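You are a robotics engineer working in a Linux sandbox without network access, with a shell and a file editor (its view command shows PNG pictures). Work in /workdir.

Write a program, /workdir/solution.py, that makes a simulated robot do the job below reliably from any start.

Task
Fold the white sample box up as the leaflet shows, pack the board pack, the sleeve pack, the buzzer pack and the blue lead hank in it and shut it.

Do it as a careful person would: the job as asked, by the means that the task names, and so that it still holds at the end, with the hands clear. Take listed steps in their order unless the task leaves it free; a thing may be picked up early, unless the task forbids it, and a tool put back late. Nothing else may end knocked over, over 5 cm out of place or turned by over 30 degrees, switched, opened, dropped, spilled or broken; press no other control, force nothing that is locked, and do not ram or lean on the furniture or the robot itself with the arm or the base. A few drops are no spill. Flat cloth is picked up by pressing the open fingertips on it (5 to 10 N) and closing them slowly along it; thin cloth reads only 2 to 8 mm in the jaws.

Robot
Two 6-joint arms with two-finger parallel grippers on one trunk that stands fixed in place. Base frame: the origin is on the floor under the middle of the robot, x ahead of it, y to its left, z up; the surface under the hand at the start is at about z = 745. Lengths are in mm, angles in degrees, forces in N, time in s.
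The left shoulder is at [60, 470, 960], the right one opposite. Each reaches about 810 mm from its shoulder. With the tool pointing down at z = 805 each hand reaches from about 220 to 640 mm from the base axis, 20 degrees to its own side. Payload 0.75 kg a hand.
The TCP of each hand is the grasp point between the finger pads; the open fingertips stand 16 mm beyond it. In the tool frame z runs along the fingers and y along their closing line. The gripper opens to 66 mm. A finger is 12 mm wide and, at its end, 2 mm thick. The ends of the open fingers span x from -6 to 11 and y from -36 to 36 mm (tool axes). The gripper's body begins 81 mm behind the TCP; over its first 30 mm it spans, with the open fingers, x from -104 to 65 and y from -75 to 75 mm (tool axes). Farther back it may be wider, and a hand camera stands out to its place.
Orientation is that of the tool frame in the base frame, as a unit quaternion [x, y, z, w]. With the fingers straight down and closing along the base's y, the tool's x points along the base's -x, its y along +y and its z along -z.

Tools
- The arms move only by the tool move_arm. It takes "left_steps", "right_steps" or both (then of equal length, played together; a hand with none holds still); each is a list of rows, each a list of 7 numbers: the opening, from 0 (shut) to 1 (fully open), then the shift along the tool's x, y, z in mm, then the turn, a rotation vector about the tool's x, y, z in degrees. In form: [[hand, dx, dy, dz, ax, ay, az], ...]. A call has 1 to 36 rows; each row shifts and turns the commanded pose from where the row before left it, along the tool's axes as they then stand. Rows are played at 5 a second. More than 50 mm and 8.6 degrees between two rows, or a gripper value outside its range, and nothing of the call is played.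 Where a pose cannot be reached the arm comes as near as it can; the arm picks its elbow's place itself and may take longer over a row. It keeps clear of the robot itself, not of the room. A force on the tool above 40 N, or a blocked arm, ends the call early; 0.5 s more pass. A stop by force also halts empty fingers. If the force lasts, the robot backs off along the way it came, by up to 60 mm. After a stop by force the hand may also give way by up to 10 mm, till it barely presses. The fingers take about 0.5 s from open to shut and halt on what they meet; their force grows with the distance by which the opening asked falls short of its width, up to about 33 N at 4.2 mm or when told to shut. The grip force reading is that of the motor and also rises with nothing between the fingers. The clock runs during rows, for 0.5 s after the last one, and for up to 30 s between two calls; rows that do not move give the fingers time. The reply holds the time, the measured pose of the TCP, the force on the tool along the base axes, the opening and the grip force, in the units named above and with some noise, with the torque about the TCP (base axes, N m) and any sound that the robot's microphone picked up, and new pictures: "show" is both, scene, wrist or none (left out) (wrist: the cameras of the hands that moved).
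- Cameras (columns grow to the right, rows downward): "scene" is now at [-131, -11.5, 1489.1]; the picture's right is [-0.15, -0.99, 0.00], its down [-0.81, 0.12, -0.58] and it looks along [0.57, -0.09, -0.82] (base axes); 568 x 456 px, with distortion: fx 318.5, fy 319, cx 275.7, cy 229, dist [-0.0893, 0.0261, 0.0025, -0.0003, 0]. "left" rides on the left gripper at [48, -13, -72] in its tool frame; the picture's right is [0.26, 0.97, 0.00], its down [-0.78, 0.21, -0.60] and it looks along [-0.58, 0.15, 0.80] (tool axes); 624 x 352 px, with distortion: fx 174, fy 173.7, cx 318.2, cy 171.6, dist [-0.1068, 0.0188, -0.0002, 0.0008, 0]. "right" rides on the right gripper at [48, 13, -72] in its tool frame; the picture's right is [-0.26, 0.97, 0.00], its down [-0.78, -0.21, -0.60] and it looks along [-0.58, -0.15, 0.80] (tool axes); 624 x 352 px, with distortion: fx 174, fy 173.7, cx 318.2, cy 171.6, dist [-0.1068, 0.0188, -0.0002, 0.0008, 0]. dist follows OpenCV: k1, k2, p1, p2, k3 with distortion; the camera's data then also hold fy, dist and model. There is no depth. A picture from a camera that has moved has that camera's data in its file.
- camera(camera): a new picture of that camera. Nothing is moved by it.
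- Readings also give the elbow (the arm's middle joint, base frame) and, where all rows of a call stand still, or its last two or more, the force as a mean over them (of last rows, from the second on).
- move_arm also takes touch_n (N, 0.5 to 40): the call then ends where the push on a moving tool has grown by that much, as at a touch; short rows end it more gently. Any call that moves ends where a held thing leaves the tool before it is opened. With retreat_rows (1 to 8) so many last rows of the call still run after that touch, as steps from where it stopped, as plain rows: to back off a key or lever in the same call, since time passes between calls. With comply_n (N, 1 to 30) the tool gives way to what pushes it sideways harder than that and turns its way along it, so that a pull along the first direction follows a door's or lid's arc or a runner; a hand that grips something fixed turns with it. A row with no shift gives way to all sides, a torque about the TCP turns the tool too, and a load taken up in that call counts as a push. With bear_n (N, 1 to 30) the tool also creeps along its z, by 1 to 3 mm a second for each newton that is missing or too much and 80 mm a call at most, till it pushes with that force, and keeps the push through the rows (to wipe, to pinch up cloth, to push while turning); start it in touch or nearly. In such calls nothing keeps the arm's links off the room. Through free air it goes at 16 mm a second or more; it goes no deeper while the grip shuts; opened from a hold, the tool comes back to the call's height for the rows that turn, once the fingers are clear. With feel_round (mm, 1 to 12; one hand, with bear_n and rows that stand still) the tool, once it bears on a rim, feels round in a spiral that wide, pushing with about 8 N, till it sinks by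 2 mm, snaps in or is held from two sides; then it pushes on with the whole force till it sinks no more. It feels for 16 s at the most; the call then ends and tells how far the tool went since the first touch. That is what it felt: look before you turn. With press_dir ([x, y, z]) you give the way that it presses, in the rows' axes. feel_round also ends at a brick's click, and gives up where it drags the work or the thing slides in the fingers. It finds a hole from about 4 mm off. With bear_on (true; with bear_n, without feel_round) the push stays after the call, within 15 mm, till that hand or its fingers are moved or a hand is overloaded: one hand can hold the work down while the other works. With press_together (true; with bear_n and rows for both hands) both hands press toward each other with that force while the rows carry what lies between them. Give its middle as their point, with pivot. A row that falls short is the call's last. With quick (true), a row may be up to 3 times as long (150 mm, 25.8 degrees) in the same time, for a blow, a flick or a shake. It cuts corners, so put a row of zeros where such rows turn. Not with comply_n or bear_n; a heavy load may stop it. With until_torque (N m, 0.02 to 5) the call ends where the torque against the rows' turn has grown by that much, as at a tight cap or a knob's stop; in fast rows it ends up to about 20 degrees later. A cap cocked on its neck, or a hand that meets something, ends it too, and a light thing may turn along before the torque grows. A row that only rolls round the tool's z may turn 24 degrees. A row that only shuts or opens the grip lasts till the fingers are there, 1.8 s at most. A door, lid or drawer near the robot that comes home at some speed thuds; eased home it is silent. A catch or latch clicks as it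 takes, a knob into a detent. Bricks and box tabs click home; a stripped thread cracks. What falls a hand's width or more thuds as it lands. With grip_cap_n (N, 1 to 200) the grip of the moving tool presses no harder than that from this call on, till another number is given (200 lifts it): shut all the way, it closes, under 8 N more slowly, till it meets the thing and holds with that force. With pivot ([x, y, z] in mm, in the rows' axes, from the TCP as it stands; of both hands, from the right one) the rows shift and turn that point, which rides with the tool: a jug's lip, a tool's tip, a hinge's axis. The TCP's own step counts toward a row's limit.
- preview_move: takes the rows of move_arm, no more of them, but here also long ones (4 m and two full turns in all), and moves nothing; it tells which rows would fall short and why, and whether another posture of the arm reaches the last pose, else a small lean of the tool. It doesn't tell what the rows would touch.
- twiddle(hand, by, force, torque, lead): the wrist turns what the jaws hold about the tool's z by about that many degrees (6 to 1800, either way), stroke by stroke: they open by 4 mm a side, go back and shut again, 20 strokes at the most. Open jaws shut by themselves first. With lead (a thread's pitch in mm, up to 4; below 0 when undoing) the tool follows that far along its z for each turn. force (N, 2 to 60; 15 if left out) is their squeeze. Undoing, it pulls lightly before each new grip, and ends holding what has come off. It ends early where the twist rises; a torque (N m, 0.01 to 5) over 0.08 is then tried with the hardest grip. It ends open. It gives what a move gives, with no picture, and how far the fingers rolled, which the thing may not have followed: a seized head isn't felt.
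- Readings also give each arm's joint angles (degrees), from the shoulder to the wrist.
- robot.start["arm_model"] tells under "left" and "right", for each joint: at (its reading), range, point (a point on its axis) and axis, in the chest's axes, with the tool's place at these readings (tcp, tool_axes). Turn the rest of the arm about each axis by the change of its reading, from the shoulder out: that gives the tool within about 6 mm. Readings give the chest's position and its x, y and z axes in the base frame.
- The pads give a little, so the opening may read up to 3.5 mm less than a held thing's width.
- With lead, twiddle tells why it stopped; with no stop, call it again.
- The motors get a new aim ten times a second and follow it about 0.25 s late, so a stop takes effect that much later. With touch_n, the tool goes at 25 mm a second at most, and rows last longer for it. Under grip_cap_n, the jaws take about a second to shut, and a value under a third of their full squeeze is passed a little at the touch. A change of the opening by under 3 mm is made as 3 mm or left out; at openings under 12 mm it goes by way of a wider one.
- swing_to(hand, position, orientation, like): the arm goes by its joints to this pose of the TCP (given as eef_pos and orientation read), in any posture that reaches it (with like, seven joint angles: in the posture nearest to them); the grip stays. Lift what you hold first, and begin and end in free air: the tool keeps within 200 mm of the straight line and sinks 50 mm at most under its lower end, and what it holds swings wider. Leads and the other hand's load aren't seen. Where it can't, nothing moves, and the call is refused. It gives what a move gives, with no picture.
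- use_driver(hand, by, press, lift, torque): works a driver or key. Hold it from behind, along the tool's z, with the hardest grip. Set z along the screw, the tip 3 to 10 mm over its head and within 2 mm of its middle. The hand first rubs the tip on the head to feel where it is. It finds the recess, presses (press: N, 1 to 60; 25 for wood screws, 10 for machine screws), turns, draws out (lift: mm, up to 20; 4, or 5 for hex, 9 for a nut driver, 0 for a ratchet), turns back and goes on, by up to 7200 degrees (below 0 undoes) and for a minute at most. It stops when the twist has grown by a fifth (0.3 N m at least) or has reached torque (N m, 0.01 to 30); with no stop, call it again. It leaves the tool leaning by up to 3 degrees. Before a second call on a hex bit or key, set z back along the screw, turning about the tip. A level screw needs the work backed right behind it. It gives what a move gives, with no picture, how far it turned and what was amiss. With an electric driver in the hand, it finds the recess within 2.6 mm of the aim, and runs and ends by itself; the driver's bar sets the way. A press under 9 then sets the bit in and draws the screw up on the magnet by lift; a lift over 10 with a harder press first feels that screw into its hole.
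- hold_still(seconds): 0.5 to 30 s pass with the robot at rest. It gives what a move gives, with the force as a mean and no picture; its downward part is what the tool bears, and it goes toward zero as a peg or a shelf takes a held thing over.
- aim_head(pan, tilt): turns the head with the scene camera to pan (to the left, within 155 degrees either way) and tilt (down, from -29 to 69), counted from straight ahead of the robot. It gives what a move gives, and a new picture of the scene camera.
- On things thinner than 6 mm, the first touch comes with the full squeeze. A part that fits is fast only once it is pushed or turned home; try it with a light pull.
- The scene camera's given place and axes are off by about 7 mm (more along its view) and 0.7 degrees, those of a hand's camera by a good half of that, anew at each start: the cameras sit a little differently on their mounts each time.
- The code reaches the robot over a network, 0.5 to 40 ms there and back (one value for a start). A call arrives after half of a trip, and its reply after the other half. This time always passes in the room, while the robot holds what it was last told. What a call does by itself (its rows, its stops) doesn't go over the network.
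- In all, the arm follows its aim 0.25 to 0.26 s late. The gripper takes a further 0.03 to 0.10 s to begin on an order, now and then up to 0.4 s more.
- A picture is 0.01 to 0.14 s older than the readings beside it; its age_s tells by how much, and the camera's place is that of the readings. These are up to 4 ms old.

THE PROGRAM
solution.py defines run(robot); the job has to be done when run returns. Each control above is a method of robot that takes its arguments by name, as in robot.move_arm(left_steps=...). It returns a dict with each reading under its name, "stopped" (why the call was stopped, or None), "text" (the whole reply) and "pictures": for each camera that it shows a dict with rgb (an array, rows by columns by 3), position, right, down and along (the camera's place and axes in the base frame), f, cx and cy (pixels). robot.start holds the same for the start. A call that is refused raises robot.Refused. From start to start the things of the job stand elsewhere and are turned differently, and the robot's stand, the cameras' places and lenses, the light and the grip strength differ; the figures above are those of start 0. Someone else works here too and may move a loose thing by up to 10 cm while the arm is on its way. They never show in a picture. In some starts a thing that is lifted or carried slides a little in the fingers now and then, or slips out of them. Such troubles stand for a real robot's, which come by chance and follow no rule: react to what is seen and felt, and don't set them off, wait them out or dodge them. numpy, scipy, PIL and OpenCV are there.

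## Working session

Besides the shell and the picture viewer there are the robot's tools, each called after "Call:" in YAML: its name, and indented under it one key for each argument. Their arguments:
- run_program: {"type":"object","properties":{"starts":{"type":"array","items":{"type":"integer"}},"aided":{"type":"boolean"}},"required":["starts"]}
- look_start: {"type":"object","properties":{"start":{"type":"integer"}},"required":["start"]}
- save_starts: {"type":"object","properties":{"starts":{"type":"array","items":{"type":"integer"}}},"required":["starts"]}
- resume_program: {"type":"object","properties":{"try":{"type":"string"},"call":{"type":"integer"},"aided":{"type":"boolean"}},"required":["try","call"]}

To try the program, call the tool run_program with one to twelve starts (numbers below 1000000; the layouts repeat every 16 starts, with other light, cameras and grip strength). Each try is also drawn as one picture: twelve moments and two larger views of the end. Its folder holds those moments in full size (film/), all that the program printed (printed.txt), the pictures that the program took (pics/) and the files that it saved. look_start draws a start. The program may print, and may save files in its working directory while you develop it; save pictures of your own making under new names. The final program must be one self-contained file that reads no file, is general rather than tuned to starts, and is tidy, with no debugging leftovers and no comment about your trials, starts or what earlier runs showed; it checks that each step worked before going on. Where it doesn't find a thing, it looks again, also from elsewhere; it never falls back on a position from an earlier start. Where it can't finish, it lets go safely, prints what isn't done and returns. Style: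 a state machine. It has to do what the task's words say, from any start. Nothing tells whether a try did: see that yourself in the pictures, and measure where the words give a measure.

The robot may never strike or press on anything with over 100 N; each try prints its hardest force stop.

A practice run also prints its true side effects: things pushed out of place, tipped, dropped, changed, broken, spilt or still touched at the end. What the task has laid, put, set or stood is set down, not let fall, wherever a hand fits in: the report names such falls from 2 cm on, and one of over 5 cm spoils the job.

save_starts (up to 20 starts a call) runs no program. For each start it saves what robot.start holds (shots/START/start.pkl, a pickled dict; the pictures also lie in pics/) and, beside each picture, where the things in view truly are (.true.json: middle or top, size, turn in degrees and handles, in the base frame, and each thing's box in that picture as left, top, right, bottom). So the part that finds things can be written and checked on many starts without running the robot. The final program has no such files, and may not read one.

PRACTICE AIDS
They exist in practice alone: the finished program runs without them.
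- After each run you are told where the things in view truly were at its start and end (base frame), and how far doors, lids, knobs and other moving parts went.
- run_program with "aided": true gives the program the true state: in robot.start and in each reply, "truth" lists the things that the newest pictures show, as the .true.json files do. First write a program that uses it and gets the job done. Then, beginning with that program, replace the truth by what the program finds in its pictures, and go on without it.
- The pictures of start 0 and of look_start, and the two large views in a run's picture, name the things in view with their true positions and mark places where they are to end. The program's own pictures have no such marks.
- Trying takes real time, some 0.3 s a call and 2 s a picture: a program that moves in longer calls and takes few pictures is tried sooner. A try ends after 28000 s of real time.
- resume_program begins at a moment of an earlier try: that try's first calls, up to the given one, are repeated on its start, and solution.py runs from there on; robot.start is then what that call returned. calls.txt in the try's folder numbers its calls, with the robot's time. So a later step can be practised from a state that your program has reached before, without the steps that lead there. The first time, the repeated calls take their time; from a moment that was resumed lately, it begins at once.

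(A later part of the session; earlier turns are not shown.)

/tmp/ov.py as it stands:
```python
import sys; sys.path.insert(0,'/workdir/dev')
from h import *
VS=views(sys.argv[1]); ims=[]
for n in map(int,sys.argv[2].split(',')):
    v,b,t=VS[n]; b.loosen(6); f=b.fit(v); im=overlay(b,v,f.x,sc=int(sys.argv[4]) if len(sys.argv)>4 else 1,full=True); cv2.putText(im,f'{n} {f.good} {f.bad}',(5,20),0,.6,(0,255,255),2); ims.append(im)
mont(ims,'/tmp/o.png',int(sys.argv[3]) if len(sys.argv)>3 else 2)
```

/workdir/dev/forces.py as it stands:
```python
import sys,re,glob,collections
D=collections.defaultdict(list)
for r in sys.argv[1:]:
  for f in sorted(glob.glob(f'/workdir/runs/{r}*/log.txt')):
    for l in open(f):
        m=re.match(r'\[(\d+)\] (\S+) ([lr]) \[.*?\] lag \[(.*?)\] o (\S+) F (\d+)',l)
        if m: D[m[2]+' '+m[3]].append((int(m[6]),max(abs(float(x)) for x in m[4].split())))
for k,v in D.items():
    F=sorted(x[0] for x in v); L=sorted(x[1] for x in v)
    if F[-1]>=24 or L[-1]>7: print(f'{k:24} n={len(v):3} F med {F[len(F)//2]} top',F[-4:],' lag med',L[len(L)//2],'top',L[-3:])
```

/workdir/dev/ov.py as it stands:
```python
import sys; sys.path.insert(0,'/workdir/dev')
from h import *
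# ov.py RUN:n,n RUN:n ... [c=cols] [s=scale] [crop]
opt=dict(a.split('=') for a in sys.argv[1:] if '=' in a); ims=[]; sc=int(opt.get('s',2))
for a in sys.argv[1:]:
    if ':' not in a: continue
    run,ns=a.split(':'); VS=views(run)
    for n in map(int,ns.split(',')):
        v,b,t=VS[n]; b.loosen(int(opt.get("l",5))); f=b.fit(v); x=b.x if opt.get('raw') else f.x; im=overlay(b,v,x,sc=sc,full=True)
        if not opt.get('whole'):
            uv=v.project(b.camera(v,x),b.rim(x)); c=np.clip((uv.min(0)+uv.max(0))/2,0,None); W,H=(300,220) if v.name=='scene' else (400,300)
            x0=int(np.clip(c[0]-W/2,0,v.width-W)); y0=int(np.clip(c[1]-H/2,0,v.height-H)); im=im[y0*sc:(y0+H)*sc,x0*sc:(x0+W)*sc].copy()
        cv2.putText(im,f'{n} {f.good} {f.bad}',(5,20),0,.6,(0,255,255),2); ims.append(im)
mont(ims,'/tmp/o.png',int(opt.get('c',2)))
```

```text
truly, at the start (base frame, mm): white sample box middle [311.0, 161.0, 746.0], turned -6.0 degrees; board pack middle [300.0, -140.0, 755.0], turned -152.0 degrees; white sample box inside top [311.0, 163.0, 748.0], turned -6.0 degrees; sleeve pack middle [296.0, -253.0, 754.0], turned -88.0 degrees; buzzer pack middle [500.0, -18.0, 754.0], turned 178.0 degrees; blue lead hank middle [473.0, -139.0, 755.0], turned -177.0 degrees; white sample box front wall middle [300.0, 57.0, 746.0], turned to -0.0 degrees (shut 90.0, open 0.0); white sample box wall top middle [297.0, 28.0, 746.0], turned to -0.0 degrees (shut 90.0, open 0.0); white sample box right side middle [422.0, 149.0, 746.0], turned to -0.0 degrees (shut 90.0, open 0.0); white sample box right front ear middle [411.0, 45.0, 746.0], turned to -0.0 degrees (shut 90.0, open 0.0); white sample box inner wall middle [294.0, 0.0, 746.0], turned to -0.0 degrees (shut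 90.0, open 0.0); white sample box left side middle [199.0, 173.0, 746.0], turned to -0.0 degrees (shut 90.0, open 0.0); white sample box left front ear middle [188.0, 68.0, 746.0], turned to -0.0 degrees (shut 90.0, open 0.0); white sample box back wall middle [322.0, 265.0, 746.0], turned to -0.0 degrees (shut 90.0, open 0.0); white sample box right back ear middle [433.0, 253.0, 746.0], turned to 0.0 degrees (shut 90.0, open 0.0); white sample box left back ear middle [211.0, 277.0, 746.0], turned to 0.0 degrees (shut 90.0, open 0.0)
truly, at the end (base frame, mm): white sample box middle [377.0, -23.0, 746.0], turned 0.0 degrees; board pack middle [415.0, 7.0, 758.0], turned 179.0 degrees; white sample box inside top [377.0, -22.0, 748.0], turned 0.0 degrees; sleeve pack middle [332.0, 8.0, 757.0], turned -2.0 degrees; buzzer pack middle [414.0, -47.0, 757.0], turned 179.0 degrees; blue lead hank middle [343.0, -45.0, 758.0], turned 179.0 degrees; white sample box wall top middle [376.0, -99.0, 798.0], turned to 77.4 degrees (shut 90.0, open 0.0); white sample box left front ear middle [319.0, -99.0, 772.0], turned to 89.6 degrees (shut 90.0, open 0.0); white sample box front wall middle [376.0, -103.0, 772.0], turned to 89.6 degrees (shut 90.0, open 0.0); white sample box inner wall middle [376.0, -96.0, 774.0], turned to 101.6 degrees (shut 90.0, open 0.0); white sample box left back ear middle [319.0, 53.0, 772.0], turned to 89.5 degrees (shut 90.0, open 0.0); white sample box back wall middle [377.0, 57.0, 772.0], turned to 87.6 degrees (shut 90.0, open 0.0)
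truly, parts that move: white sample box front wall turns from 90 (shut) to 0 (open) degrees: -0 at the start, -3 to 90.1 on the way, 89.6 at the end; white sample box wall top turns from 90 (shut) to 0 (open) degrees: -0 at the start, -0.2 to 90.2 on the way, 77.4 at the end; white sample box right side turns from 90 (shut) to 0 (open) degrees: -0 at the start, -0 to 149.7 on the way, 89.9 at the end; white sample box right front ear turns from 90 (shut) to 0 (open) degrees: -0 at the start, -40.6 to 146.7 on the way, 89.6 at the end; white sample box inner wall turns from 90 (shut) to 0 (open) degrees: -0 at the start, -0 to 111.3 on the way, 101.6 at the end; white sample box left side turns from 90 (shut) to 0 (open) degrees: -0 at the start, -0 to 154.7 on the way, 89.8 at the end; white sample box left front ear turns from 90 (shut) to 0 (open) degrees: -0 at the start, -58.7 to 140 on the way, 89.6 at the end; white sample box back wall turns from 90 (shut) to 0 (open) degrees: -0 at the start, -1 to 90.5 on the way, 87.6 at the end
ended at finished t 829 calls 333 real 542

start 12: the program ran to its end; ended at 178 s after 116 calls; force stops 0; side effects: none; picture: runs/055_start12/film.png
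truly, at the start (base frame, mm): white sample box middle [400.0, 238.0, 746.0], turned -30.0 degrees; board pack middle [374.0, -273.0, 755.0], turned -55.0 degrees; white sample box inside top [401.0, 239.0, 748.0], turned -30.0 degrees; sleeve pack middle [303.0, -136.0, 754.0], turned 107.0 degrees; buzzer pack middle [630.0, -166.0, 754.0], turned 74.0 degrees; blue lead hank middle [383.0, -21.0, 755.0], turned 103.0 degrees; white sample box front wall middle [347.0, 147.0, 746.0], turned to -0.0 degrees (shut 90.0, open 0.0); white sample box wall top middle [332.0, 122.0, 746.0], turned to -0.0 degrees (shut 90.0, open 0.0); white sample box left side middle [303.0, 294.0, 746.0], turned to -0.0 degrees (shut 90.0, open 0.0); white sample box left front ear middle [250.0, 204.0, 746.0], turned to -0.0 degrees (shut 90.0, open 0.0); white sample box inner wall middle [318.0, 98.0, 746.0], turned to -0.0 degrees (shut 90.0, open 0.0); white sample box right side middle [497.0, 181.0, 746.0], turned to 0.0 degrees (shut 90.0, open 0.0); white sample box right front ear middle [444.0, 90.0, 746.0], turned to -0.0 degrees (shut 90.0, open 0.0); white sample box back wall middle [453.0, 328.0, 746.0], turned to -0.0 degrees (shut 90.0, open 0.0); white sample box left back ear middle [356.0, 384.0, 746.0], turned to 0.0 degrees (shut 90.0, open 0.0); white sample box right back ear middle [549.0, 271.0, 746.0], turned to 0.0 degrees (shut 90.0, open 0.0)
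truly, at the end (base frame, mm): white sample box middle [400.0, 238.0, 746.0], turned -30.0 degrees; board pack middle [374.0, -273.0, 755.0], turned -55.0 degrees; white sample box inside top [401.0, 239.0, 748.0], turned -30.0 degrees; sleeve pack middle [303.0, -136.0, 754.0], turned 107.0 degrees; buzzer pack middle [630.0, -166.0, 754.0], turned 74.0 degrees; blue lead hank middle [383.0, -21.0, 755.0], turned 103.0 degrees; white sample box left back ear middle [356.0, 384.0, 746.0], turned to 0.0 degrees (shut 90.0, open 0.0); white sample box left lid wing middle [417.0, 468.0, 746.0], turned to 0.0 degrees (shut 90.0, open 0.0); white sample box left side middle [303.0, 294.0, 746.0], turned to -0.0 degrees (shut 90.0, open 0.0); white sample box back wall middle [453.0, 328.0, 746.0], turned to -0.0 degrees (shut 90.0, open 0.0); white sample box lid middle [503.0, 414.0, 746.0], turned to 0.0 degrees (shut 90.0, open 0.0); white sample box left front ear middle [250.0, 204.0, 746.0], turned to -0.0 degrees (shut 90.0, open 0.0); white sample box lid flap middle [551.0, 496.0, 746.0], turned to 0.0 degrees (shut 90.0, open 0.0); white sample box front wall middle [347.0, 147.0, 746.0], turned to -0.0 degrees (shut 90.0, open 0.0); white sample box right back ear middle [549.0, 271.0, 746.0], turned to 0.0 degrees (shut 90.0, open 0.0); white sample box right lid wing middle [593.0, 365.0, 746.0], turned to 0.0 degrees (shut 90.0, open 0.0)
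truly, parts that move: white sample box front wall turns from 90 (shut) to 0 (open) degrees: -0 at the start, -0 to -0 on the way, -0 at the end; white sample box wall top turns from 90 (shut) to 0 (open) degrees: -0 at the start, -0 to -0 on the way, -0 at the end; white sample box left side turns from 90 (shut) to 0 (open) degrees: -0 at the start, -0 to -0 on the way, -0 at the end; white sample box left front ear turns from 90 (shut) to 0 (open) degrees: -0 at the start, -0 to -0 on the way, -0 at the end; white sample box inner wall turns from 90 (shut) to 0 (open) degrees: -0 at the start, -0 to -0 on the way, -0 at the end; white sample box right side turns from 90 (shut) to 0 (open) degrees: 0 at the start, 0 to 0 on the way, 0 at the end; white sample box right front ear turns from 90 (shut) to 0 (open) degrees: -0 at the start, -0 to -0 on the way, -0 at the end; white sample box back wall turns from 90 (shut) to 0 (open) degrees: -0 at the start, -0 to -0 on the way, -0 at the end
TROUBLE in clear call 39: the buzzer pack is not found [1218, 972]
TROUBLE in clear call 61: the buzzer pack is not found [1218, 972]
TROUBLE in clear call 83: the buzzer pack is not found [1218, 972]
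TROUBLE in clear call 105: the buzzer pack is not found [1218, 972]
ended at clear t 178 calls 116 real 141

start 13: the program ran to its end; ended at 830 s after 325 calls; force stops 0; side effects: none; picture: runs/055_start13/film.png
truly, at the start (base frame, mm): white sample box middle [486.0, 340.0, 746.0], turned 13.0 degrees; board pack middle [460.0, -228.0, 755.0], turned 62.0 degrees; white sample box inside top [486.0, 341.0, 748.0], turned 13.0 degrees; sleeve pack middle [437.0, 85.0, 754.0], turned 168.0 degrees; buzzer pack middle [609.0, -79.0, 754.0], turned 88.0 degrees; blue lead hank middle [470.0, -88.0, 755.0], turned -127.0 degrees; white sample box left front ear middle [401.0, 212.0, 746.0], turned to -0.0 degrees (shut 90.0, open 0.0); white sample box left side middle [377.0, 314.0, 746.0], turned to 0.0 degrees (shut 90.0, open 0.0); white sample box front wall middle [510.0, 238.0, 746.0], turned to -0.0 degrees (shut 90.0, open 0.0); white sample box wall top middle [517.0, 210.0, 746.0], turned to -0.0 degrees (shut 90.0, open 0.0); white sample box inner wall middle [523.0, 182.0, 746.0], turned to -0.0 degrees (shut 90.0, open 0.0); white sample box left back ear middle [353.0, 416.0, 746.0], turned to 0.0 degrees (shut 90.0, open 0.0); white sample box back wall middle [462.0, 442.0, 746.0], turned to -0.0 degrees (shut 90.0, open 0.0); white sample box right front ear middle [619.0, 263.0, 746.0], turned to -0.0 degrees (shut 90.0, open 0.0); white sample box right side middle [595.0, 366.0, 746.0], turned to -0.0 degrees (shut 90.0, open 0.0); white sample box left lid wing middle [339.0, 518.0, 746.0], turned to 0.0 degrees (shut 90.0, open 0.0)
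truly, at the end (base frame, mm): white sample box middle [409.0, -22.0, 746.0], turned -2.0 degrees; board pack middle [447.0, 7.0, 758.0], turned -3.0 degrees; white sample box inside top [410.0, -20.0, 748.0], turned -2.0 degrees; sleeve pack middle [376.0, 11.0, 757.0], turned 179.0 degrees; buzzer pack middle [446.0, -47.0, 757.0], turned -2.0 degrees; blue lead hank middle [374.0, -44.0, 758.0], turned 179.0 degrees; white sample box wall top middle [407.0, -98.0, 798.0], turned to 77.2 degrees (shut 90.0, open 0.0); white sample box left front ear middle [350.0, -96.0, 772.0], turned to 89.6 degrees (shut 90.0, open 0.0); white sample box front wall middle [407.0, -101.0, 772.0], turned to 89.6 degrees (shut 90.0, open 0.0); white sample box inner wall middle [407.0, -94.0, 774.0], turned to 101.8 degrees (shut 90.0, open 0.0); white sample box left back ear middle [354.0, 56.0, 772.0], turned to 89.5 degrees (shut 90.0, open 0.0); white sample box back wall middle [412.0, 58.0, 772.0], turned to 88.8 degrees (shut 90.0, open 0.0)
truly, parts that move: white sample box left front ear turns from 90 (shut) to 0 (open) degrees: -0 at the start, -61.3 to 142.3 on the way, 89.6 at the end; white sample box left side turns from 90 (shut) to 0 (open) degrees: 0 at the start, 0 to 155.5 on the way, 89.5 at the end; white sample box front wall turns from 90 (shut) to 0 (open) degrees: -0 at the start, -2.7 to 90.5 on the way, 89.6 at the end; white sample box wall top turns from 90 (shut) to 0 (open) degrees: -0 at the start, -0.2 to 90 on the way, 77.2 at the end; white sample box inner wall turns from 90 (shut) to 0 (open) degrees: -0 at the start, -0 to 111 on the way, 101.8 at the end; white sample box left back ear turns from 90 (shut) to 0 (open) degrees: 0 at the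 start, -61.3 to 144.8 on the way, 89.5 at the end; white sample box back wall turns from 90 (shut) to 0 (open) degrees: -0 at the start, -1 to 90.5 on the way, 88.8 at the end; white sample box right front ear turns from 90 (shut) to 0 (open) degrees: -0 at the start, -51.5 to 147.8 on the way, 89.6 at the end
ended at finished t 830 calls 325 real 535

start 14: the program ran to its end; ended at 793 s after 308 calls; force stops 0; side effects: none; picture: runs/055_start14/film.png
truly, at the start (base frame, mm): white sample box middle [407.0, 213.0, 746.0], turned 19.0 degrees; board pack middle [346.0, -65.0, 755.0], turned 40.0 degrees; white sample box inside top [407.0, 214.0, 748.0], turned 19.0 degrees; sleeve pack middle [315.0, -219.0, 754.0], turned 60.0 degrees; buzzer pack middle [470.0, -30.0, 754.0], turned -132.0 degrees; blue lead hank middle [409.0, -229.0, 755.0], turned -105.0 degrees; white sample box left side middle [301.0, 176.0, 746.0], turned to -0.0 degrees (shut 90.0, open 0.0); white sample box left front ear middle [336.0, 77.0, 746.0], turned to -0.0 degrees (shut 90.0, open 0.0); white sample box front wall middle [441.0, 114.0, 746.0], turned to -0.0 degrees (shut 90.0, open 0.0); white sample box wall top middle [451.0, 86.0, 746.0], turned to -0.0 degrees (shut 90.0, open 0.0); white sample box left back ear middle [268.0, 275.0, 746.0], turned to 0.0 degrees (shut 90.0, open 0.0); white sample box inner wall middle [460.0, 59.0, 746.0], turned to -0.0 degrees (shut 90.0, open 0.0); white sample box back wall middle [374.0, 312.0, 746.0], turned to -0.0 degrees (shut 90.0, open 0.0); white sample box right side middle [514.0, 249.0, 746.0], turned to -0.0 degrees (shut 90.0, open 0.0); white sample box right front ear middle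 [547.0, 150.0, 746.0], turned to -0.0 degrees (shut 90.0, open 0.0); white sample box left lid wing middle [244.0, 376.0, 746.0], turned to 0.0 degrees (shut 90.0, open 0.0)
truly, at the end (base frame, mm): white sample box middle [378.0, -21.0, 746.0], turned 0.0 degrees; white sample box inside top [378.0, -19.0, 748.0], turned 0.0 degrees; sleeve pack middle [341.0, 8.0, 757.0], turned 1.0 degrees; buzzer pack middle [421.0, -45.0, 757.0], turned 179.0 degrees; blue lead hank middle [341.0, -47.0, 758.0], turned 178.0 degrees; white sample box wall top middle [378.0, -97.0, 798.0], turned to 77.7 degrees (shut 90.0, open 0.0); white sample box left front ear middle [320.0, -96.0, 772.0], turned to 89.6 degrees (shut 90.0, open 0.0); white sample box front wall middle [378.0, -100.0, 772.0], turned to 89.6 degrees (shut 90.0, open 0.0); white sample box inner wall middle [378.0, -93.0, 774.0], turned to 101.3 degrees (shut 90.0, open 0.0); white sample box left back ear middle [320.0, 55.0, 772.0], turned to 89.5 degrees (shut 90.0, open 0.0); leaflet middle [669.0, 286.0, 878.0], turned -82.0 degrees; white sample box back wall middle [378.0, 59.0, 772.0], turned to 88.5 degrees (shut 90.0, open 0.0)
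truly, parts that move: white sample box left side turns from 90 (shut) to 0 (open) degrees: -0 at the start, -0 to 154.4 on the way, 89.7 at the end; white sample box left front ear turns from 90 (shut) to 0 (open) degrees: -0 at the start, -57.6 to 142.4 on the way, 89.6 at the end; white sample box front wall turns from 90 (shut) to 0 (open) degrees: -0 at the start, -3.3 to 90 on the way, 89.6 at the end; white sample box wall top turns from 90 (shut) to 0 (open) degrees: -0 at the start, -0.2 to 85.6 on the way, 77.7 at the end; white sample box left back ear turns from 90 (shut) to 0 (open) degrees: 0 at the start, -57.6 to 143.4 on the way, 89.5 at the end; white sample box inner wall turns from 90 (shut) to 0 (open) degrees: -0 at the start, -0.1 to 110.2 on the way, 101.3 at the end; white sample box back wall turns from 90 (shut) to 0 (open) degrees: -0 at the start, -1 to 90.5 on the way, 88.5 at the end; white sample box right side turns from 90 (shut) to 0 (open) degrees: -0 at the start, -0 to 151.8 on the way, 89.8 at the end
ended at finished t 793 calls 308 real 533

start 15: the program ran to its end; ended at 819 s after 325 calls; force stops 0; side effects: none; picture: runs/055_start15/film.png
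truly, at the start (base frame, mm): white sample box middle [452.0, 113.0, 746.0], turned 4.0 degrees; board pack middle [316.0, -329.0, 755.0], turned 122.0 degrees; white sample box inside top [452.0, 114.0, 748.0], turned 4.0 degrees; sleeve pack middle [332.0, -136.0, 754.0], turned 131.0 degrees; buzzer pack middle [436.0, -151.0, 754.0], turned -129.0 degrees; blue lead hank middle [548.0, -141.0, 755.0], turned 2.0 degrees; white sample box left side middle [340.0, 106.0, 746.0], turned to 0.0 degrees (shut 90.0, open 0.0); white sample box left front ear middle [347.0, 1.0, 746.0], turned to -0.0 degrees (shut 90.0, open 0.0); white sample box front wall middle [459.0, 8.0, 746.0], turned to -0.0 degrees (shut 90.0, open 0.0); white sample box wall top middle [461.0, -21.0, 746.0], turned to -0.0 degrees (shut 90.0, open 0.0); white sample box left back ear middle [334.0, 210.0, 746.0], turned to 0.0 degrees (shut 90.0, open 0.0); white sample box inner wall middle [463.0, -49.0, 746.0], turned to -0.0 degrees (shut 90.0, open 0.0); white sample box back wall middle [446.0, 217.0, 746.0], turned to -0.0 degrees (shut 90.0, open 0.0); white sample box right side middle [564.0, 120.0, 746.0], turned to 0.0 degrees (shut 90.0, open 0.0); white sample box right front ear middle [571.0, 15.0, 746.0], turned to -0.0 degrees (shut 90.0, open 0.0); white sample box left lid wing middle [338.0, 313.0, 746.0], turned to 0.0 degrees (shut 90.0, open 0.0)
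truly, at the end (base frame, mm): white sample box middle [378.0, -18.0, 746.0], turned -1.0 degrees; board pack middle [419.0, 11.0, 758.0], turned 180.0 degrees; white sample box inside top [378.0, -16.0, 748.0], turned -1.0 degrees; sleeve pack middle [342.0, 12.0, 757.0], turned 179.0 degrees; buzzer pack middle [421.0, -43.0, 757.0], turned -179.0 degrees; blue lead hank middle [344.0, -44.0, 758.0], turned 1.0 degrees; white sample box wall top middle [378.0, -94.0, 798.0], turned to 78.4 degrees (shut 90.0, open 0.0); white sample box left front ear middle [320.0, -93.0, 772.0], turned to 89.6 degrees (shut 90.0, open 0.0); white sample box front wall middle [378.0, -97.0, 772.0], turned to 89.6 degrees (shut 90.0, open 0.0); white sample box inner wall middle [378.0, -90.0, 774.0], turned to 100.7 degrees (shut 90.0, open 0.0); white sample box left back ear middle [321.0, 59.0, 772.0], turned to 89.5 degrees (shut 90.0, open 0.0); white sample box back wall middle [379.0, 62.0, 772.0], turned to 87.6 degrees (shut 90.0, open 0.0)
truly, parts that move: white sample box left side turns from 90 (shut) to 0 (open) degrees: 0 at the start, 0 to 154.4 on the way, 89.9 at the end; white sample box left front ear turns from 90 (shut) to 0 (open) degrees: -0 at the start, -57.8 to 142.4 on the way, 89.6 at the end; white sample box front wall turns from 90 (shut) to 0 (open) degrees: -0 at the start, -3.8 to 90 on the way, 89.6 at the end; white sample box wall top turns from 90 (shut) to 0 (open) degrees: -0 at the start, -0.2 to 85.8 on the way, 78.4 at the end; white sample box left back ear turns from 90 (shut) to 0 (open) degrees: 0 at the start, -57.8 to 144.2 on the way, 89.5 at the end; white sample box inner wall turns from 90 (shut) to 0 (open) degrees: -0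 at the start, -0 to 110.3 on the way, 100.7 at the end; white sample box back wall turns from 90 (shut) to 0 (open) degrees: -0 at the start, -0.8 to 90.5 on the way, 87.6 at the end; white sample box right side turns from 90 (shut) to 0 (open) degrees: 0 at the start, 0 to 150.8 on the way, 89.9 at the end
ended at finished t 819 calls 325 real 535

start 19: the program ran to its end; ended at 795 s after 314 calls; force stops 0; side effects: none; picture: runs/055_start19/film.png
truly, at the start (base frame, mm): white sample box middle [496.0, 202.0, 746.0], turned -4.0 degrees; board pack middle [576.0, -38.0, 755.0], turned -151.0 degrees; white sample box inside top [496.0, 203.0, 748.0], turned -4.0 degrees; sleeve pack middle [391.0, -178.0, 754.0], turned 65.0 degrees; buzzer pack middle [554.0, -271.0, 754.0], turned 6.0 degrees; blue lead hank middle [474.0, -107.0, 755.0], turned 128.0 degrees; white sample box left front ear middle [377.0, 105.0, 746.0], turned to -0.0 degrees (shut 90.0, open 0.0); white sample box left side middle [384.0, 210.0, 746.0], turned to -0.0 degrees (shut 90.0, open 0.0); white sample box front wall middle [488.0, 97.0, 746.0], turned to -0.0 degrees (shut 90.0, open 0.0); white sample box wall top middle [486.0, 68.0, 746.0], turned to -0.0 degrees (shut 90.0, open 0.0); white sample box inner wall middle [484.0, 40.0, 746.0], turned to -0.0 degrees (shut 90.0, open 0.0); white sample box left back ear middle [392.0, 314.0, 746.0], turned to 0.0 degrees (shut 90.0, open 0.0); white sample box back wall middle [503.0, 306.0, 746.0], turned to -0.0 degrees (shut 90.0, open 0.0); white sample box right front ear middle [600.0, 89.0, 746.0], turned to -0.0 degrees (shut 90.0, open 0.0); white sample box right side middle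 [608.0, 194.0, 746.0], turned to -0.0 degrees (shut 90.0, open 0.0); white sample box left lid wing middle [409.0, 416.0, 746.0], turned to 0.0 degrees (shut 90.0, open 0.0)
truly, at the end (base frame, mm): white sample box middle [406.0, -20.0, 746.0], turned -2.0 degrees; board pack middle [446.0, 10.0, 758.0], turned 178.0 degrees; white sample box inside top [406.0, -18.0, 748.0], turned -2.0 degrees; sleeve pack middle [364.0, 13.0, 757.0], turned -1.0 degrees; buzzer pack middle [455.0, -46.0, 757.0], turned -1.0 degrees; white sample box wall top middle [403.0, -96.0, 798.0], turned to 77.0 degrees (shut 90.0, open 0.0); white sample box left front ear middle [346.0, -94.0, 772.0], turned to 89.6 degrees (shut 90.0, open 0.0); white sample box front wall middle [403.0, -99.0, 772.0], turned to 89.6 degrees (shut 90.0, open 0.0); white sample box inner wall middle [403.0, -92.0, 774.0], turned to 102.0 degrees (shut 90.0, open 0.0); white sample box left back ear middle [350.0, 58.0, 772.0], turned to 89.5 degrees (shut 90.0, open 0.0); white sample box back wall middle [408.0, 60.0, 772.0], turned to 87.6 degrees (shut 90.0, open 0.0)
truly, parts that move: white sample box left front ear turns from 90 (shut) to 0 (open) degrees: -0 at the start, -65.1 to 143.9 on the way, 89.6 at the end; white sample box left side turns from 90 (shut) to 0 (open) degrees: -0 at the start, -0 to 156.7 on the way, 90.1 at the end; white sample box front wall turns from 90 (shut) to 0 (open) degrees: -0 at the start, -3.3 to 90.4 on the way, 89.6 at the end; white sample box wall top turns from 90 (shut) to 0 (open) degrees: -0 at the start, -0.2 to 88.2 on the way, 77 at the end; white sample box inner wall turns from 90 (shut) to 0 (open) degrees: -0 at the start, -0.1 to 110.8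 on the way, 102 at the end; white sample box left back ear turns from 90 (shut) to 0 (open) degrees: 0 at the start, -65 to 145.3 on the way, 89.5 at the end; white sample box back wall turns from 90 (shut) to 0 (open) degrees: -0 at the start, -1 to 90.5 on the way, 87.6 at the end; white sample box right front ear turns from 90 (shut) to 0 (open) degrees: -0 at the start, -47.6 to 147.7 on the way, 89.6 at the end
ended at finished t 795 calls 314 real 511

start 20: the program ran to its end; ended at 884 s after 373 calls; force stops 2, the hardest at 40 N; side effects: none; picture: runs/055_start20/film.png
truly, at the start (base frame, mm): white sample box middle [375.0, 219.0, 746.0], turned 20.0 degrees; board pack middle [312.0, -40.0, 755.0], turned 61.0 degrees; white sample box inside top [375.0, 220.0, 748.0], turned 20.0 degrees; sleeve pack middle [549.0, -122.0, 754.0], turned 86.0 degrees; buzzer pack middle [477.0, -52.0, 754.0], turned -164.0 degrees; blue lead hank middle [338.0, -173.0, 755.0], turned -64.0 degrees; white sample box front wall middle [412.0, 121.0, 746.0], turned to -0.0 degrees (shut 90.0, open 0.0); white sample box wall top middle [422.0, 93.0, 746.0], turned to -0.0 degrees (shut 90.0, open 0.0); white sample box inner wall middle [432.0, 67.0, 746.0], turned to -0.0 degrees (shut 90.0, open 0.0); white sample box left front ear middle [307.0, 81.0, 746.0], turned to -0.0 degrees (shut 90.0, open 0.0); white sample box left side middle [270.0, 180.0, 746.0], turned to 0.0 degrees (shut 90.0, open 0.0); white sample box right front ear middle [517.0, 159.0, 746.0], turned to -0.0 degrees (shut 90.0, open 0.0); white sample box right side middle [480.0, 258.0, 746.0], turned to -0.0 degrees (shut 90.0, open 0.0); white sample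 box back wall middle [339.0, 317.0, 746.0], turned to -0.0 degrees (shut 90.0, open 0.0); white sample box left back ear middle [234.0, 277.0, 746.0], turned to 0.0 degrees (shut 90.0, open 0.0); white sample box right back ear middle [444.0, 356.0, 746.0], turned to 0.0 degrees (shut 90.0, open 0.0)
truly, at the end (base frame, mm): white sample box middle [371.0, -22.0, 746.0], turned -1.0 degrees; board pack middle [410.0, 9.0, 758.0], turned -3.0 degrees; white sample box inside top [371.0, -21.0, 748.0], turned -1.0 degrees; sleeve pack middle [337.0, 10.0, 757.0], turned -2.0 degrees; buzzer pack middle [411.0, -45.0, 757.0], turned 178.0 degrees; blue lead hank middle [337.0, -45.0, 758.0], turned -2.0 degrees; white sample box wall top middle [369.0, -98.0, 798.0], turned to 77.6 degrees (shut 90.0, open 0.0); white sample box left front ear middle [312.0, -97.0, 772.0], turned to 89.6 degrees (shut 90.0, open 0.0); white sample box front wall middle [369.0, -101.0, 772.0], turned to 89.6 degrees (shut 90.0, open 0.0); white sample box inner wall middle [369.0, -94.0, 774.0], turned to 101.4 degrees (shut 90.0, open 0.0); white sample box left back ear middle [315.0, 55.0, 772.0], turned to 89.5 degrees (shut 90.0, open 0.0); white sample box back wall middle [373.0, 58.0, 772.0], turned to 87.6 degrees (shut 90.0, open 0.0); white sample box right back ear middle [431.0, 52.0, 772.0], turned to 89.5 degrees (shut 90.0, open 0.0)
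truly, parts that move: white sample box front wall turns from 90 (shut) to 0 (open) degrees: -0 at the start, -0.8 to 90.3 on the way, 89.6 at the end; white sample box wall top turns from 90 (shut) to 0 (open) degrees: -0 at the start, -0.2 to 87.8 on the way, 77.6 at the end; white sample box inner wall turns from 90 (shut) to 0 (open) degrees: -0 at the start, -0 to 110 on the way, 101.4 at the end; white sample box left front ear turns from 90 (shut) to 0 (open) degrees: -0 at the start, -63.3 to 141.9 on the way, 89.6 at the end; white sample box left side turns from 90 (shut) to 0 (open) degrees: 0 at the start, 0 to 156.1 on the way, 89.8 at the end; white sample box right front ear turns from 90 (shut) to 0 (open) degrees: -0 at the start, -52.4 to 147.4 on the way, 89.6 at the end; white sample box right side turns from 90 (shut) to 0 (open) degrees: -0 at the start, -0 to 152.9 on the way, 90 at the end; white sample box back wall turns from 90 (shut) to 0 (open) degrees: -0 at the start, -1 to 90.5 on the way, 87.6 at the end
TROUBLE in sides call 110: a move ended early: stopped in row 6 (left hand): the force on the tool passed its limit at 40 N (the readings are from after the stop); the commanded pose is now the measured one [1256, 1241, 1164, 809, 803]
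TROUBLE in square call 150: a move ended early: stopped in row 22 (left hand): the force on the tool passed its limit at 40 N (the readings are from after the stop); the commanded pose is now the measured one [1357, 1346, 809, 803]
ended at finished t 884 calls 373 real 563

start 21: the program ran to its end; ended at 829 s after 330 calls; force stops 1, the hardest at 40 N; side effects: none; picture: runs/055_start21/film.png
truly, at the start (base frame, mm): white sample box middle [328.0, 86.0, 746.0], turned 12.0 degrees; board pack middle [330.0, -187.0, 755.0], turned 115.0 degrees; white sample box inside top [327.0, 88.0, 748.0], turned 12.0 degrees; sleeve pack middle [494.0, -329.0, 754.0], turned 46.0 degrees; buzzer pack middle [497.0, -119.0, 754.0], turned -140.0 degrees; blue lead hank middle [318.0, -301.0, 755.0], turned -18.0 degrees; white sample box inner wall middle [362.0, -72.0, 746.0], turned to -0.0 degrees (shut 90.0, open 0.0); white sample box wall top middle [356.0, -44.0, 746.0], turned to -0.0 degrees (shut 90.0, open 0.0); white sample box front wall middle [350.0, -16.0, 746.0], turned to -0.0 degrees (shut 90.0, open 0.0); white sample box left front ear middle [240.0, -40.0, 746.0], turned to -0.0 degrees (shut 90.0, open 0.0); white sample box left side middle [218.0, 63.0, 746.0], turned to 0.0 degrees (shut 90.0, open 0.0); white sample box right front ear middle [459.0, 7.0, 746.0], turned to -0.0 degrees (shut 90.0, open 0.0); white sample box back wall middle [306.0, 189.0, 746.0], turned to -0.0 degrees (shut 90.0, open 0.0); white sample box left back ear middle [197.0, 165.0, 746.0], turned to 0.0 degrees (shut 90.0, open 0.0); white sample box right side middle [438.0, 110.0, 746.0], turned to -0.0 degrees (shut 90.0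, open 0.0); white sample box right back ear middle [416.0, 212.0, 746.0], turned to 0.0 degrees (shut 90.0, open 0.0)
truly, at the end (base frame, mm): white sample box middle [376.0, -18.0, 746.0], turned -2.0 degrees; board pack middle [416.0, 9.0, 758.0], turned 177.0 degrees; white sample box inside top [376.0, -17.0, 748.0], turned -2.0 degrees; sleeve pack middle [339.0, 16.0, 757.0], turned -1.0 degrees; buzzer pack middle [420.0, -48.0, 757.0], turned 177.0 degrees; blue lead hank middle [339.0, -43.0, 758.0], turned -3.0 degrees; white sample box wall top middle [372.0, -94.0, 798.0], turned to 77.1 degrees (shut 90.0, open 0.0); white sample box left front ear middle [315.0, -92.0, 772.0], turned to 89.6 degrees (shut 90.0, open 0.0); white sample box front wall middle [372.0, -98.0, 772.0], turned to 89.6 degrees (shut 90.0, open 0.0); white sample box inner wall middle [373.0, -90.0, 774.0], turned to 101.9 degrees (shut 90.0, open 0.0); white sample box left back ear middle [321.0, 60.0, 772.0], turned to 89.4 degrees (shut 90.0, open 0.0); white sample box back wall middle [379.0, 62.0, 772.0], turned to 87.6 degrees (shut 90.0, open 0.0)
truly, parts that move: white sample box inner wall turns from 90 (shut) to 0 (open) degrees: -0 at the start, -0 to 111.3 on the way, 101.9 at the end; white sample box wall top turns from 90 (shut) to 0 (open) degrees: -0 at the start, -0.2 to 89.6 on the way, 77.1 at the end; white sample box front wall turns from 90 (shut) to 0 (open) degrees: -0 at the start, -2.2 to 90.3 on the way, 89.6 at the end; white sample box left front ear turns from 90 (shut) to 0 (open) degrees: -0 at the start, -55.9 to 141.7 on the way, 89.6 at the end; white sample box left side turns from 90 (shut) to 0 (open) degrees: 0 at the start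, 0 to 153.8 on the way, 89.6 at the end; white sample box right front ear turns from 90 (shut) to 0 (open) degrees: -0 at the start, -36 to 148 on the way, 89.6 at the end; white sample box back wall turns from 90 (shut) to 0 (open) degrees: -0 at the start, -0.5 to 90.5 on the way, 87.6 at the end; white sample box left back ear turns from 90 (shut) to 0 (open) degrees: 0 at the start, -55.8 to 143.4 on the way, 89.4 at the end
TROUBLE in square call 105: a move ended early: stopped in row 22 (left hand): the force on the tool passed its limit at 40 N (the readings are from after the stop); the commanded pose is now the measured one [1357, 1346, 809, 803]
ended at finished t 829 calls 330 real 537

start 22: the program ran to its end; ended at 838 s after 343 calls; force stops 1, the hardest at 40 N; side effects: none; picture: runs/055_start22/film.png
truly, at the start (base frame, mm): white sample box middle [463.0, 254.0, 746.0], turned 30.0 degrees; board pack middle [422.0, -187.0, 755.0], turned -51.0 degrees; white sample box inside top [462.0, 255.0, 748.0], turned 30.0 degrees; sleeve pack middle [350.0, -21.0, 754.0], turned 14.0 degrees; buzzer pack middle [475.0, -27.0, 754.0], turned -137.0 degrees; blue lead hank middle [601.0, -42.0, 755.0], turned -11.0 degrees; white sample box left side middle [366.0, 197.0, 746.0], turned to 0.0 degrees (shut 90.0, open 0.0); white sample box left front ear middle [419.0, 107.0, 746.0], turned to -0.0 degrees (shut 90.0, open 0.0); white sample box left back ear middle [314.0, 287.0, 746.0], turned to 0.0 degrees (shut 90.0, open 0.0); white sample box front wall middle [516.0, 163.0, 746.0], turned to -0.0 degrees (shut 90.0, open 0.0); white sample box back wall middle [410.0, 344.0, 746.0], turned to -0.0 degrees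 (shut 90.0, open 0.0); white sample box wall top middle [530.0, 139.0, 746.0], turned to -0.0 degrees (shut 90.0, open 0.0); white sample box inner wall middle [545.0, 114.0, 746.0], turned to -0.0 degrees (shut 90.0, open 0.0); white sample box left lid wing middle [270.0, 382.0, 746.0], turned to 0.0 degrees (shut 90.0, open 0.0); white sample box right side middle [560.0, 311.0, 746.0], turned to -0.0 degrees (shut 90.0, open 0.0); white sample box lid middle [360.0, 430.0, 746.0], turned to -0.0 degrees (shut 90.0, open 0.0)
truly, at the end (base frame, mm): white sample box middle [377.0, -17.0, 746.0], turned -1.0 degrees; board pack middle [418.0, 16.0, 758.0], turned -1.0 degrees; white sample box inside top [377.0, -16.0, 748.0], turned -1.0 degrees; sleeve pack middle [343.0, 15.0, 757.0], turned -1.0 degrees; buzzer pack middle [415.0, -40.0, 757.0], turned 179.0 degrees; blue lead hank middle [343.0, -43.0, 758.0], turned 0.0 degrees; white sample box wall top middle [376.0, -93.0, 798.0], turned to 77.0 degrees (shut 90.0, open 0.0); white sample box left front ear middle [318.0, -93.0, 772.0], turned to 89.6 degrees (shut 90.0, open 0.0); white sample box front wall middle [376.0, -97.0, 772.0], turned to 89.6 degrees (shut 90.0, open 0.0); white sample box inner wall middle [376.0, -90.0, 774.0], turned to 102.0 degrees (shut 90.0, open 0.0); white sample box left back ear middle [320.0, 59.0, 772.0], turned to 89.5 degrees (shut 90.0, open 0.0); white sample box back wall middle [378.0, 63.0, 772.0], turned to 87.8 degrees (shut 90.0, open 0.0)
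truly, parts that move: white sample box left side turns from 90 (shut) to 0 (open) degrees: 0 at the start, 0 to 155.8 on the way, 89.5 at the end; white sample box left front ear turns from 90 (shut) to 0 (open) degrees: -0 at the start, -62.5 to 141.8 on the way, 89.6 at the end; white sample box left back ear turns from 90 (shut) to 0 (open) degrees: 0 at the start, -62.5 to 144 on the way, 89.5 at the end; white sample box front wall turns from 90 (shut) to 0 (open) degrees: -0 at the start, -2 to 90.3 on the way, 89.6 at the end; white sample box back wall turns from 90 (shut) to 0 (open) degrees: -0 at the start, -0.6 to 90.5 on the way, 87.8 at the end; white sample box wall top turns from 90 (shut) to 0 (open) degrees: -0 at the start, -0.2 to 88 on the way, 77 at the end; white sample box inner wall turns from 90 (shut) to 0 (open) degrees: -0 at the start, -0 to 110.6 on the way, 102 at the end; white sample box left lid wing turns from 90 (shut) to 0 (open) degrees: 0 at the start, 0 to 149.1 on the way, 88.1 at the end
TROUBLE in sides call 109: a move ended early: stopped in row 4 (left hand): the force on the tool passed its limit at 40 N (the readings are from after the stop); the commanded pose is now the measured one [1256, 1243, 1156, 809, 803]
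ended at finished t 838 calls 343 real 542
```

```bash
cd /workdir && for d in runs/055_start*; do echo "$(basename $d) $(grep 'inspect:.*SEE' $d/log.txt | tail -1 | cut -d' ' -f5- | sed -E 's/\[[^]]*\] err \[[^]]*\]//' | cut -c1-150) clicks: $(grep HEARD $d/log.txt | tr -s ' ' | cut -d' ' -f3- | tr '\n' ';' | cut -c1-160)"; done; echo; grep -n "fold_ear\|TROUBLE" runs/055_start9/log.txt | sed -n '7,42p' | cut -c1-210
```

```text
055_start10 (114, 0)  fw=90/90 bw=86/88 lid=95/94 flap=88/86 rs=91/90 rbe=88/90 rfe=87/90 rw=89/88 ls=89/90 lbe=87/90 lfe=86/90 lw=88/88 clicks: 211 click, click;
055_start11 (167, 23)  fw=90/90 bw=91/88 lid=89/94 flap=88/86 rs=89/90 rbe=89/90 rfe=87/90 rw=88/88 ls=88/90 lbe=86/90 lfe=87/90 lw=88/89 clicks: 204 click, click;
055_start12  clicks: 
055_start13 (203, 0)  fw=90/90 bw=86/89 lid=95/93 flap=88/87 rs=91/90 rbe=88/90 rfe=88/90 rw=89/88 ls=89/90 lbe=87/90 lfe=86/90 lw=88/88 clicks: 196 click, click;
055_start14 (172, 2)  fw=90/90 bw=87/88 lid=94/93 flap=88/87 rs=90/90 rbe=89/90 rfe=88/90 rw=88/88 ls=89/90 lbe=87/90 lfe=86/90 lw=86/88 clicks: 179 click, click;
055_start15 (195, 0)  fw=90/90 bw=85/88 lid=97/95 flap=88/85 rs=90/90 rbe=88/90 rfe=87/90 rw=88/89 ls=89/90 lbe=87/90 lfe=85/90 lw=88/88 clicks: 196 click, click;
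055_start19 (199, 1)  fw=90/90 bw=85/88 lid=96/94 flap=88/86 rs=90/90 rbe=87/90 rfe=87/90 rw=88/88 ls=89/90 lbe=87/90 lfe=87/90 lw=88/88 clicks: 185 click, click;
055_start2 (175, 1)  fw=90/90 bw=85/88 lid=96/94 flap=88/86 rs=90/90 rbe=89/90 rfe=87/90 rw=89/89 ls=88/90 lbe=87/90 lfe=87/90 lw=89/89 clicks: 194 click, click;
055_start20 (172, 2)  fw=90/90 bw=85/88 lid=96/94 flap=88/86 rs=91/90 rbe=87/90 rfe=87/90 rw=86/88 ls=88/90 lbe=88/90 lfe=85/90 lw=88/88 clicks: 243 click, click;
055_start21 (152, 0)  fw=90/90 bw=85/88 lid=96/94 flap=88/86 rs=89/90 rbe=88/89 rfe=87/90 rw=88/88 ls=88/90 lbe=87/89 lfe=87/90 lw=87/88 clicks: 200 click, click;
055_start22 (179, 23)  fw=90/90 bw=91/88 lid=92/94 flap=88/86 rs=91/90 rbe=88/90 rfe=87/90 rw=88/88 ls=88/90 lbe=86/90 lfe=85/90 lw=88/88 clicks: 214 click, click;
055_start9 (195, 5)  fw=90/90 bw=85/88 lid=94/94 flap=88/86 rs=90/90 rbe=87/90 rfe=86/90 rw=86/86 ls=88/90 lbe=86/89 lfe=87/90 lw=88/89 clicks: 249 click, click;

119:[123] fold_ear:1389 SEE left (104, 2) [375.2 203.    2.1] err [-0.5  1.7  0.3] rs=89/90 rbe=87/88 ls=93/94 lbe=-37/-36 lfe=-28/-36
120:[124] fold_ear:1379 l [-93.9 107.4  74.4] lag [ 1.8 -0.1  0.6] o 55.9 F 11 ls=94 rs?=90
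121:[125] fold_ear:1379 SEE left (114, 3) [375.2 203.    2. ] err [-0.4  1.6  0.3] rs=89/90 rbe=88/88 rfe=-27/-26 ls=93/94 lbe=-37/-36 lfe=-28/-36
122:[126] fold_ear:1381 l [-94.3 106.1  29. ] lag [ 2.2  1.2 -1. ] o 55.9 F 7 ls=94 rs?=90
123:[127] fold_ear:1382 l [-95.  106.8  27.7] lag [2.9 0.5 0.3] o 2.0 F 5 ls=90 rs?=90
124:[128] fold_ear:1383 l [-69.9  49.2  28.1] lag [ 0.8 -0.2 -0.1] o 2.1 F 10 ls=89 rs=90
125:[130] fold_ear:1387 l [-54.6  76.4  75.5] lag [ 0.   0.5 -0.5] o 19.9 F 9 ls=89 rs?=90
126:[131] fold_ear:1389 SEE left (191, 1) [374.4 203.1   2.3] err [-0.5  1.2  0.4] rs=89/90 ls=89/89 lbe=45/86 lfe=-29/-36
127:TROUBLE in ears call 131: the left back ear does not stay in [1400, 1391]
144:[148] fold_ear:1379 l [-92.2 106.7  76.4] lag [ 0.1  0.6 -1.4] o 55.9 F 6 ls=89 rs?=90
145:[149] fold_ear:1379 SEE left (114, 4) [373.1 202.    2. ] err [-0.8  1.2  0.4] rs=89/90 rfe=-27/-26 ls=88/89 lbe=45/86 lfe=-37/-36
146:[150] fold_ear:1381 l [-62.5  97.6  29.1] lag [-1.4  0.8 -1.1] o 55.9 F 6 ls=92 rs?=90
147:[151] fold_ear:1382 l [-64.5  99.4  27.5] lag [ 0.6 -0.9  0.5] o 2.0 F 4 ls=89 rs?=90
148:[152] fold_ear:1383 l [-68.9  48.2  27.9] lag [-0.2  0.7  0.1] o 2.0 F 14 ls=89 rs=90 fw=-1
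149:[154] fold_ear:1387 l [-53.6  77.1  75.5] lag [-0.9 -0.2 -0.5] o 19.9 F 8 ls=89 rs?=90
150:[155] fold_ear:1389 SEE left (196, 28) [372.6 201.9   2.2] err [-0.7  1.5  0.4] rs=89/90 ls=89/89 lbe=45/86 lfe=-37/-36
151:TROUBLE in ears call 155: the left back ear does not stay in [1400, 1391]
168:[172] fold_ear:1379 l [-92.5 107.2  75.7] lag [ 0.5  0.1 -0.7] o 55.9 F 6 ls=89 rs?=90
169:[173] fold_ear:1379 SEE left (108, 5) [371.3 199.4   1.9] err [-0.8  1.4  0.5] rs=89/90 rfe=-27/-26 ls=88/89 lbe=45/86 lfe=-37/-36
170:[174] fold_ear:1381 l [-59.5  96.4  31.9] lag [-4.4  2.  -3.9] o 56.1 F 11 ls=92 rs?=90
171:[175] fold_ear:1382 l [-63.  100.1  27.9] lag [-0.9 -1.6  0.1] o 2.0 F 9 ls=90 rs?=90
172:[176] fold_ear:1383 l [-68.9  46.4  28.3] lag [-0.2  2.5 -0.3] o 2.0 F 12 ls=89 rs=90
173:[178] fold_ear:1387 l [-54.   76.9  76.7] lag [-0.5  0.  -1.7] o 19.9 F 9 ls=90 rs?=90
174:[179] fold_ear:1389 SEE left (191, 1) [370.5 199.4   2.2] err [-0.7  1.5  0.6] rs=89/90 ls=89/90 lbe=45/87 lfe=-37/-36
175:TROUBLE in ears call 179: the left back ear does not stay in [1400, 1391]
192:[196] fold_ear:1379 l [-91.3 106.1  74.2] lag [-0.8  1.2  0.8] o 55.9 F 7 ls=90 rs?=90
193:[197] fold_ear:1379 SEE left (114, 4) [369.1 197.4   1.9] err [-0.8  1.4  0.5] rs=89/90 rfe=-27/-26 ls=89/90 lbe=45/87 lfe=-37/-36
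194:[198] fold_ear:1381 l [-63.8  97.1  30.2] lag [ 0.1  1.2 -2.2] o 55.9 F 6 ls=92 rs?=90
195:[199] fold_ear:1382 l [-65.   98.   28.1] lag [ 1.2  0.3 -0.1] o 2.0 F 9 ls=89 rs?=90
196:[200] fold_ear:1383 l [-68.7  48.9  28.3] lag [-0.3  0.1 -0.3] o 2.0 F 10 ls=89 rs=90
197:[202] fold_ear:1387 l [-55.5  77.4  75.4] lag [ 1.  -0.5 -0.4] o 19.9 F 9 ls=89 rs?=90 fw=-1
198:[203] fold_ear:1389 SEE left (193, 5) [369.1 196.9   1.9] err [-0.7  1.9  0.5] rs=90/90 ls=89/89 lbe=87/86 lfe=-37/-36
199:[204] fold_ear:1379 l [  93.7 -119.1   73.5] lag [0.2 1.  1.5] o 55.9 F 23 ls=89 rs=90 fw=-1
200:[205] fold_ear:1379 SEE left (196, 4) [368.4 198.1   1.7] err [-1.4  3.1  0.3] rs=89/90 ls=89/89
201:[206] fold_ear:1381 l [  92.6 -119.7   27.9] lag [1.4 1.6 0.1] o 55.9 F 5 ls=89 rs=90 fw=-1
202:[207] fold_ear:1382 l [  93.  -119.7   25.8] lag [0.9 1.6 2.2] o 2.0 F 13 ls=89 rs=90
```

```bash
cd /workdir && python3 dev/ov.py 055_start9:125,131,149,155 c=2 s=2 l=3; python3 dev/forces.py 055 | grep -v "calib\|seek\|release\|carry"
```

```text
pick:1024 r              n= 82 F med 17 top [31, 32, 33, 33]  lag med 1.5 top [4.2, 4.3, 5.2]
grasp:1004 r             n= 73 F med 7 top [8, 19, 23, 25]  lag med 1.5 top [4.0, 4.5, 5.3]
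grasp:1007 r             n= 73 F med 7 top [17, 17, 21, 24]  lag med 1.9 top [3.6, 3.7, 4.2]
hover:1051 r             n= 72 F med 23 top [33, 33, 34, 36]  lag med 1.6 top [3.3, 3.5, 3.8]
set_down:1058 r          n= 72 F med 6 top [30, 31, 33, 34]  lag med 1.9 top [3.9, 5.0, 9.3]
set_down:1059 r          n= 72 F med 11 top [25, 26, 26, 29]  lag med 1.2 top [3.0, 3.1, 3.4]
raise_side:1235 l        n= 72 F med 15 top [21, 22, 23, 24]  lag med 1.2 top [4.6, 5.0, 6.8]
stroke:1145 l            n= 49 F med 7 top [19, 19, 20, 24]  lag med 1.2 top [2.5, 2.5, 2.6]
stroke:1146 l            n= 49 F med 22 top [26, 27, 27, 28]  lag med 2.2 top [4.5, 4.8, 6.2]
stroke:1153 l            n= 49 F med 22 top [32, 33, 34, 36]  lag med 8.1 top [13.9, 14.0, 14.8]
fold_over:1163 l         n= 23 F med 14 top [17, 18, 20, 30]  lag med 1.0 top [2.8, 2.8, 2.9]
fold_over:1164 l         n= 23 F med 17 top [20, 20, 21, 24]  lag med 4.7 top [6.6, 6.6, 11.4]
fold_over:1169 l         n= 22 F med 16 top [20, 20, 23, 24]  lag med 2.7 top [4.3, 4.4, 5.3]
fold_over:1171 l         n= 22 F med 14 top [16, 17, 17, 20]  lag med 2.2 top [5.6, 6.3, 9.6]
push_over:1346 l         n= 24 F med 25 top [32, 33, 35, 35]  lag med 4.8 top [5.4, 5.5, 6.6]
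fold_ear:1379 l          n= 47 F med 15 top [30, 31, 32, 32]  lag med 1.4 top [2.4, 2.4, 2.5]
fold_ear:1382 l          n= 47 F med 8 top [13, 16, 20, 24]  lag med 1.4 top [3.6, 5.6, 6.2]
roll:1458 r              n= 11 F med 9 top [11, 13, 14, 17]  lag med 8.3 top [9.6, 9.8, 10.2]
roll:1459 r              n= 11 F med 25 top [26, 28, 31, 32]  lag med 4.3 top [4.8, 4.9, 6.0]
slide_home:1466 r        n= 11 F med 21 top [24, 27, 29, 29]  lag med 4.1 top [4.5, 5.0, 5.7]
slide_home:1469 r        n= 27 F med 18 top [25, 26, 29, 29]  lag med 3.3 top [4.7, 5.0, 5.1]
slide_home:1470 r        n= 27 F med 18 top [25, 25, 26, 27]  lag med 3.5 top [6.1, 7.5, 7.5]
hold_front:1290 r        n= 11 F med 21 top [22, 23, 24, 24]  lag med 0.7 top [1.9, 1.9, 2.0]
back:1509 l              n= 11 F med 22 top [23, 23, 24, 25]  lag med 2.3 top [2.6, 2.8, 3.0]
back:1512 l              n= 11 F med 27 top [28, 29, 30, 32]  lag med 2.4 top [3.3, 3.8, 3.9]
back:1513 l              n= 11 F med 23 top [24, 24, 24, 26]  lag med 2.4 top [2.6, 3.1, 3.9]
fold_wing:1541 l         n= 22 F med 15 top [16, 17, 17, 18]  lag med 3.4 top [6.3, 6.7, 7.4]
shut:1679 r              n= 11 F med 19 top [21, 21, 23, 24]  lag med 1.4 top [1.6, 1.8, 1.8]
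let_go:1707 r            n= 11 F med 9 top [16, 16, 16, 16]  lag med 1.9 top [2.4, 7.3, 8.6]
```

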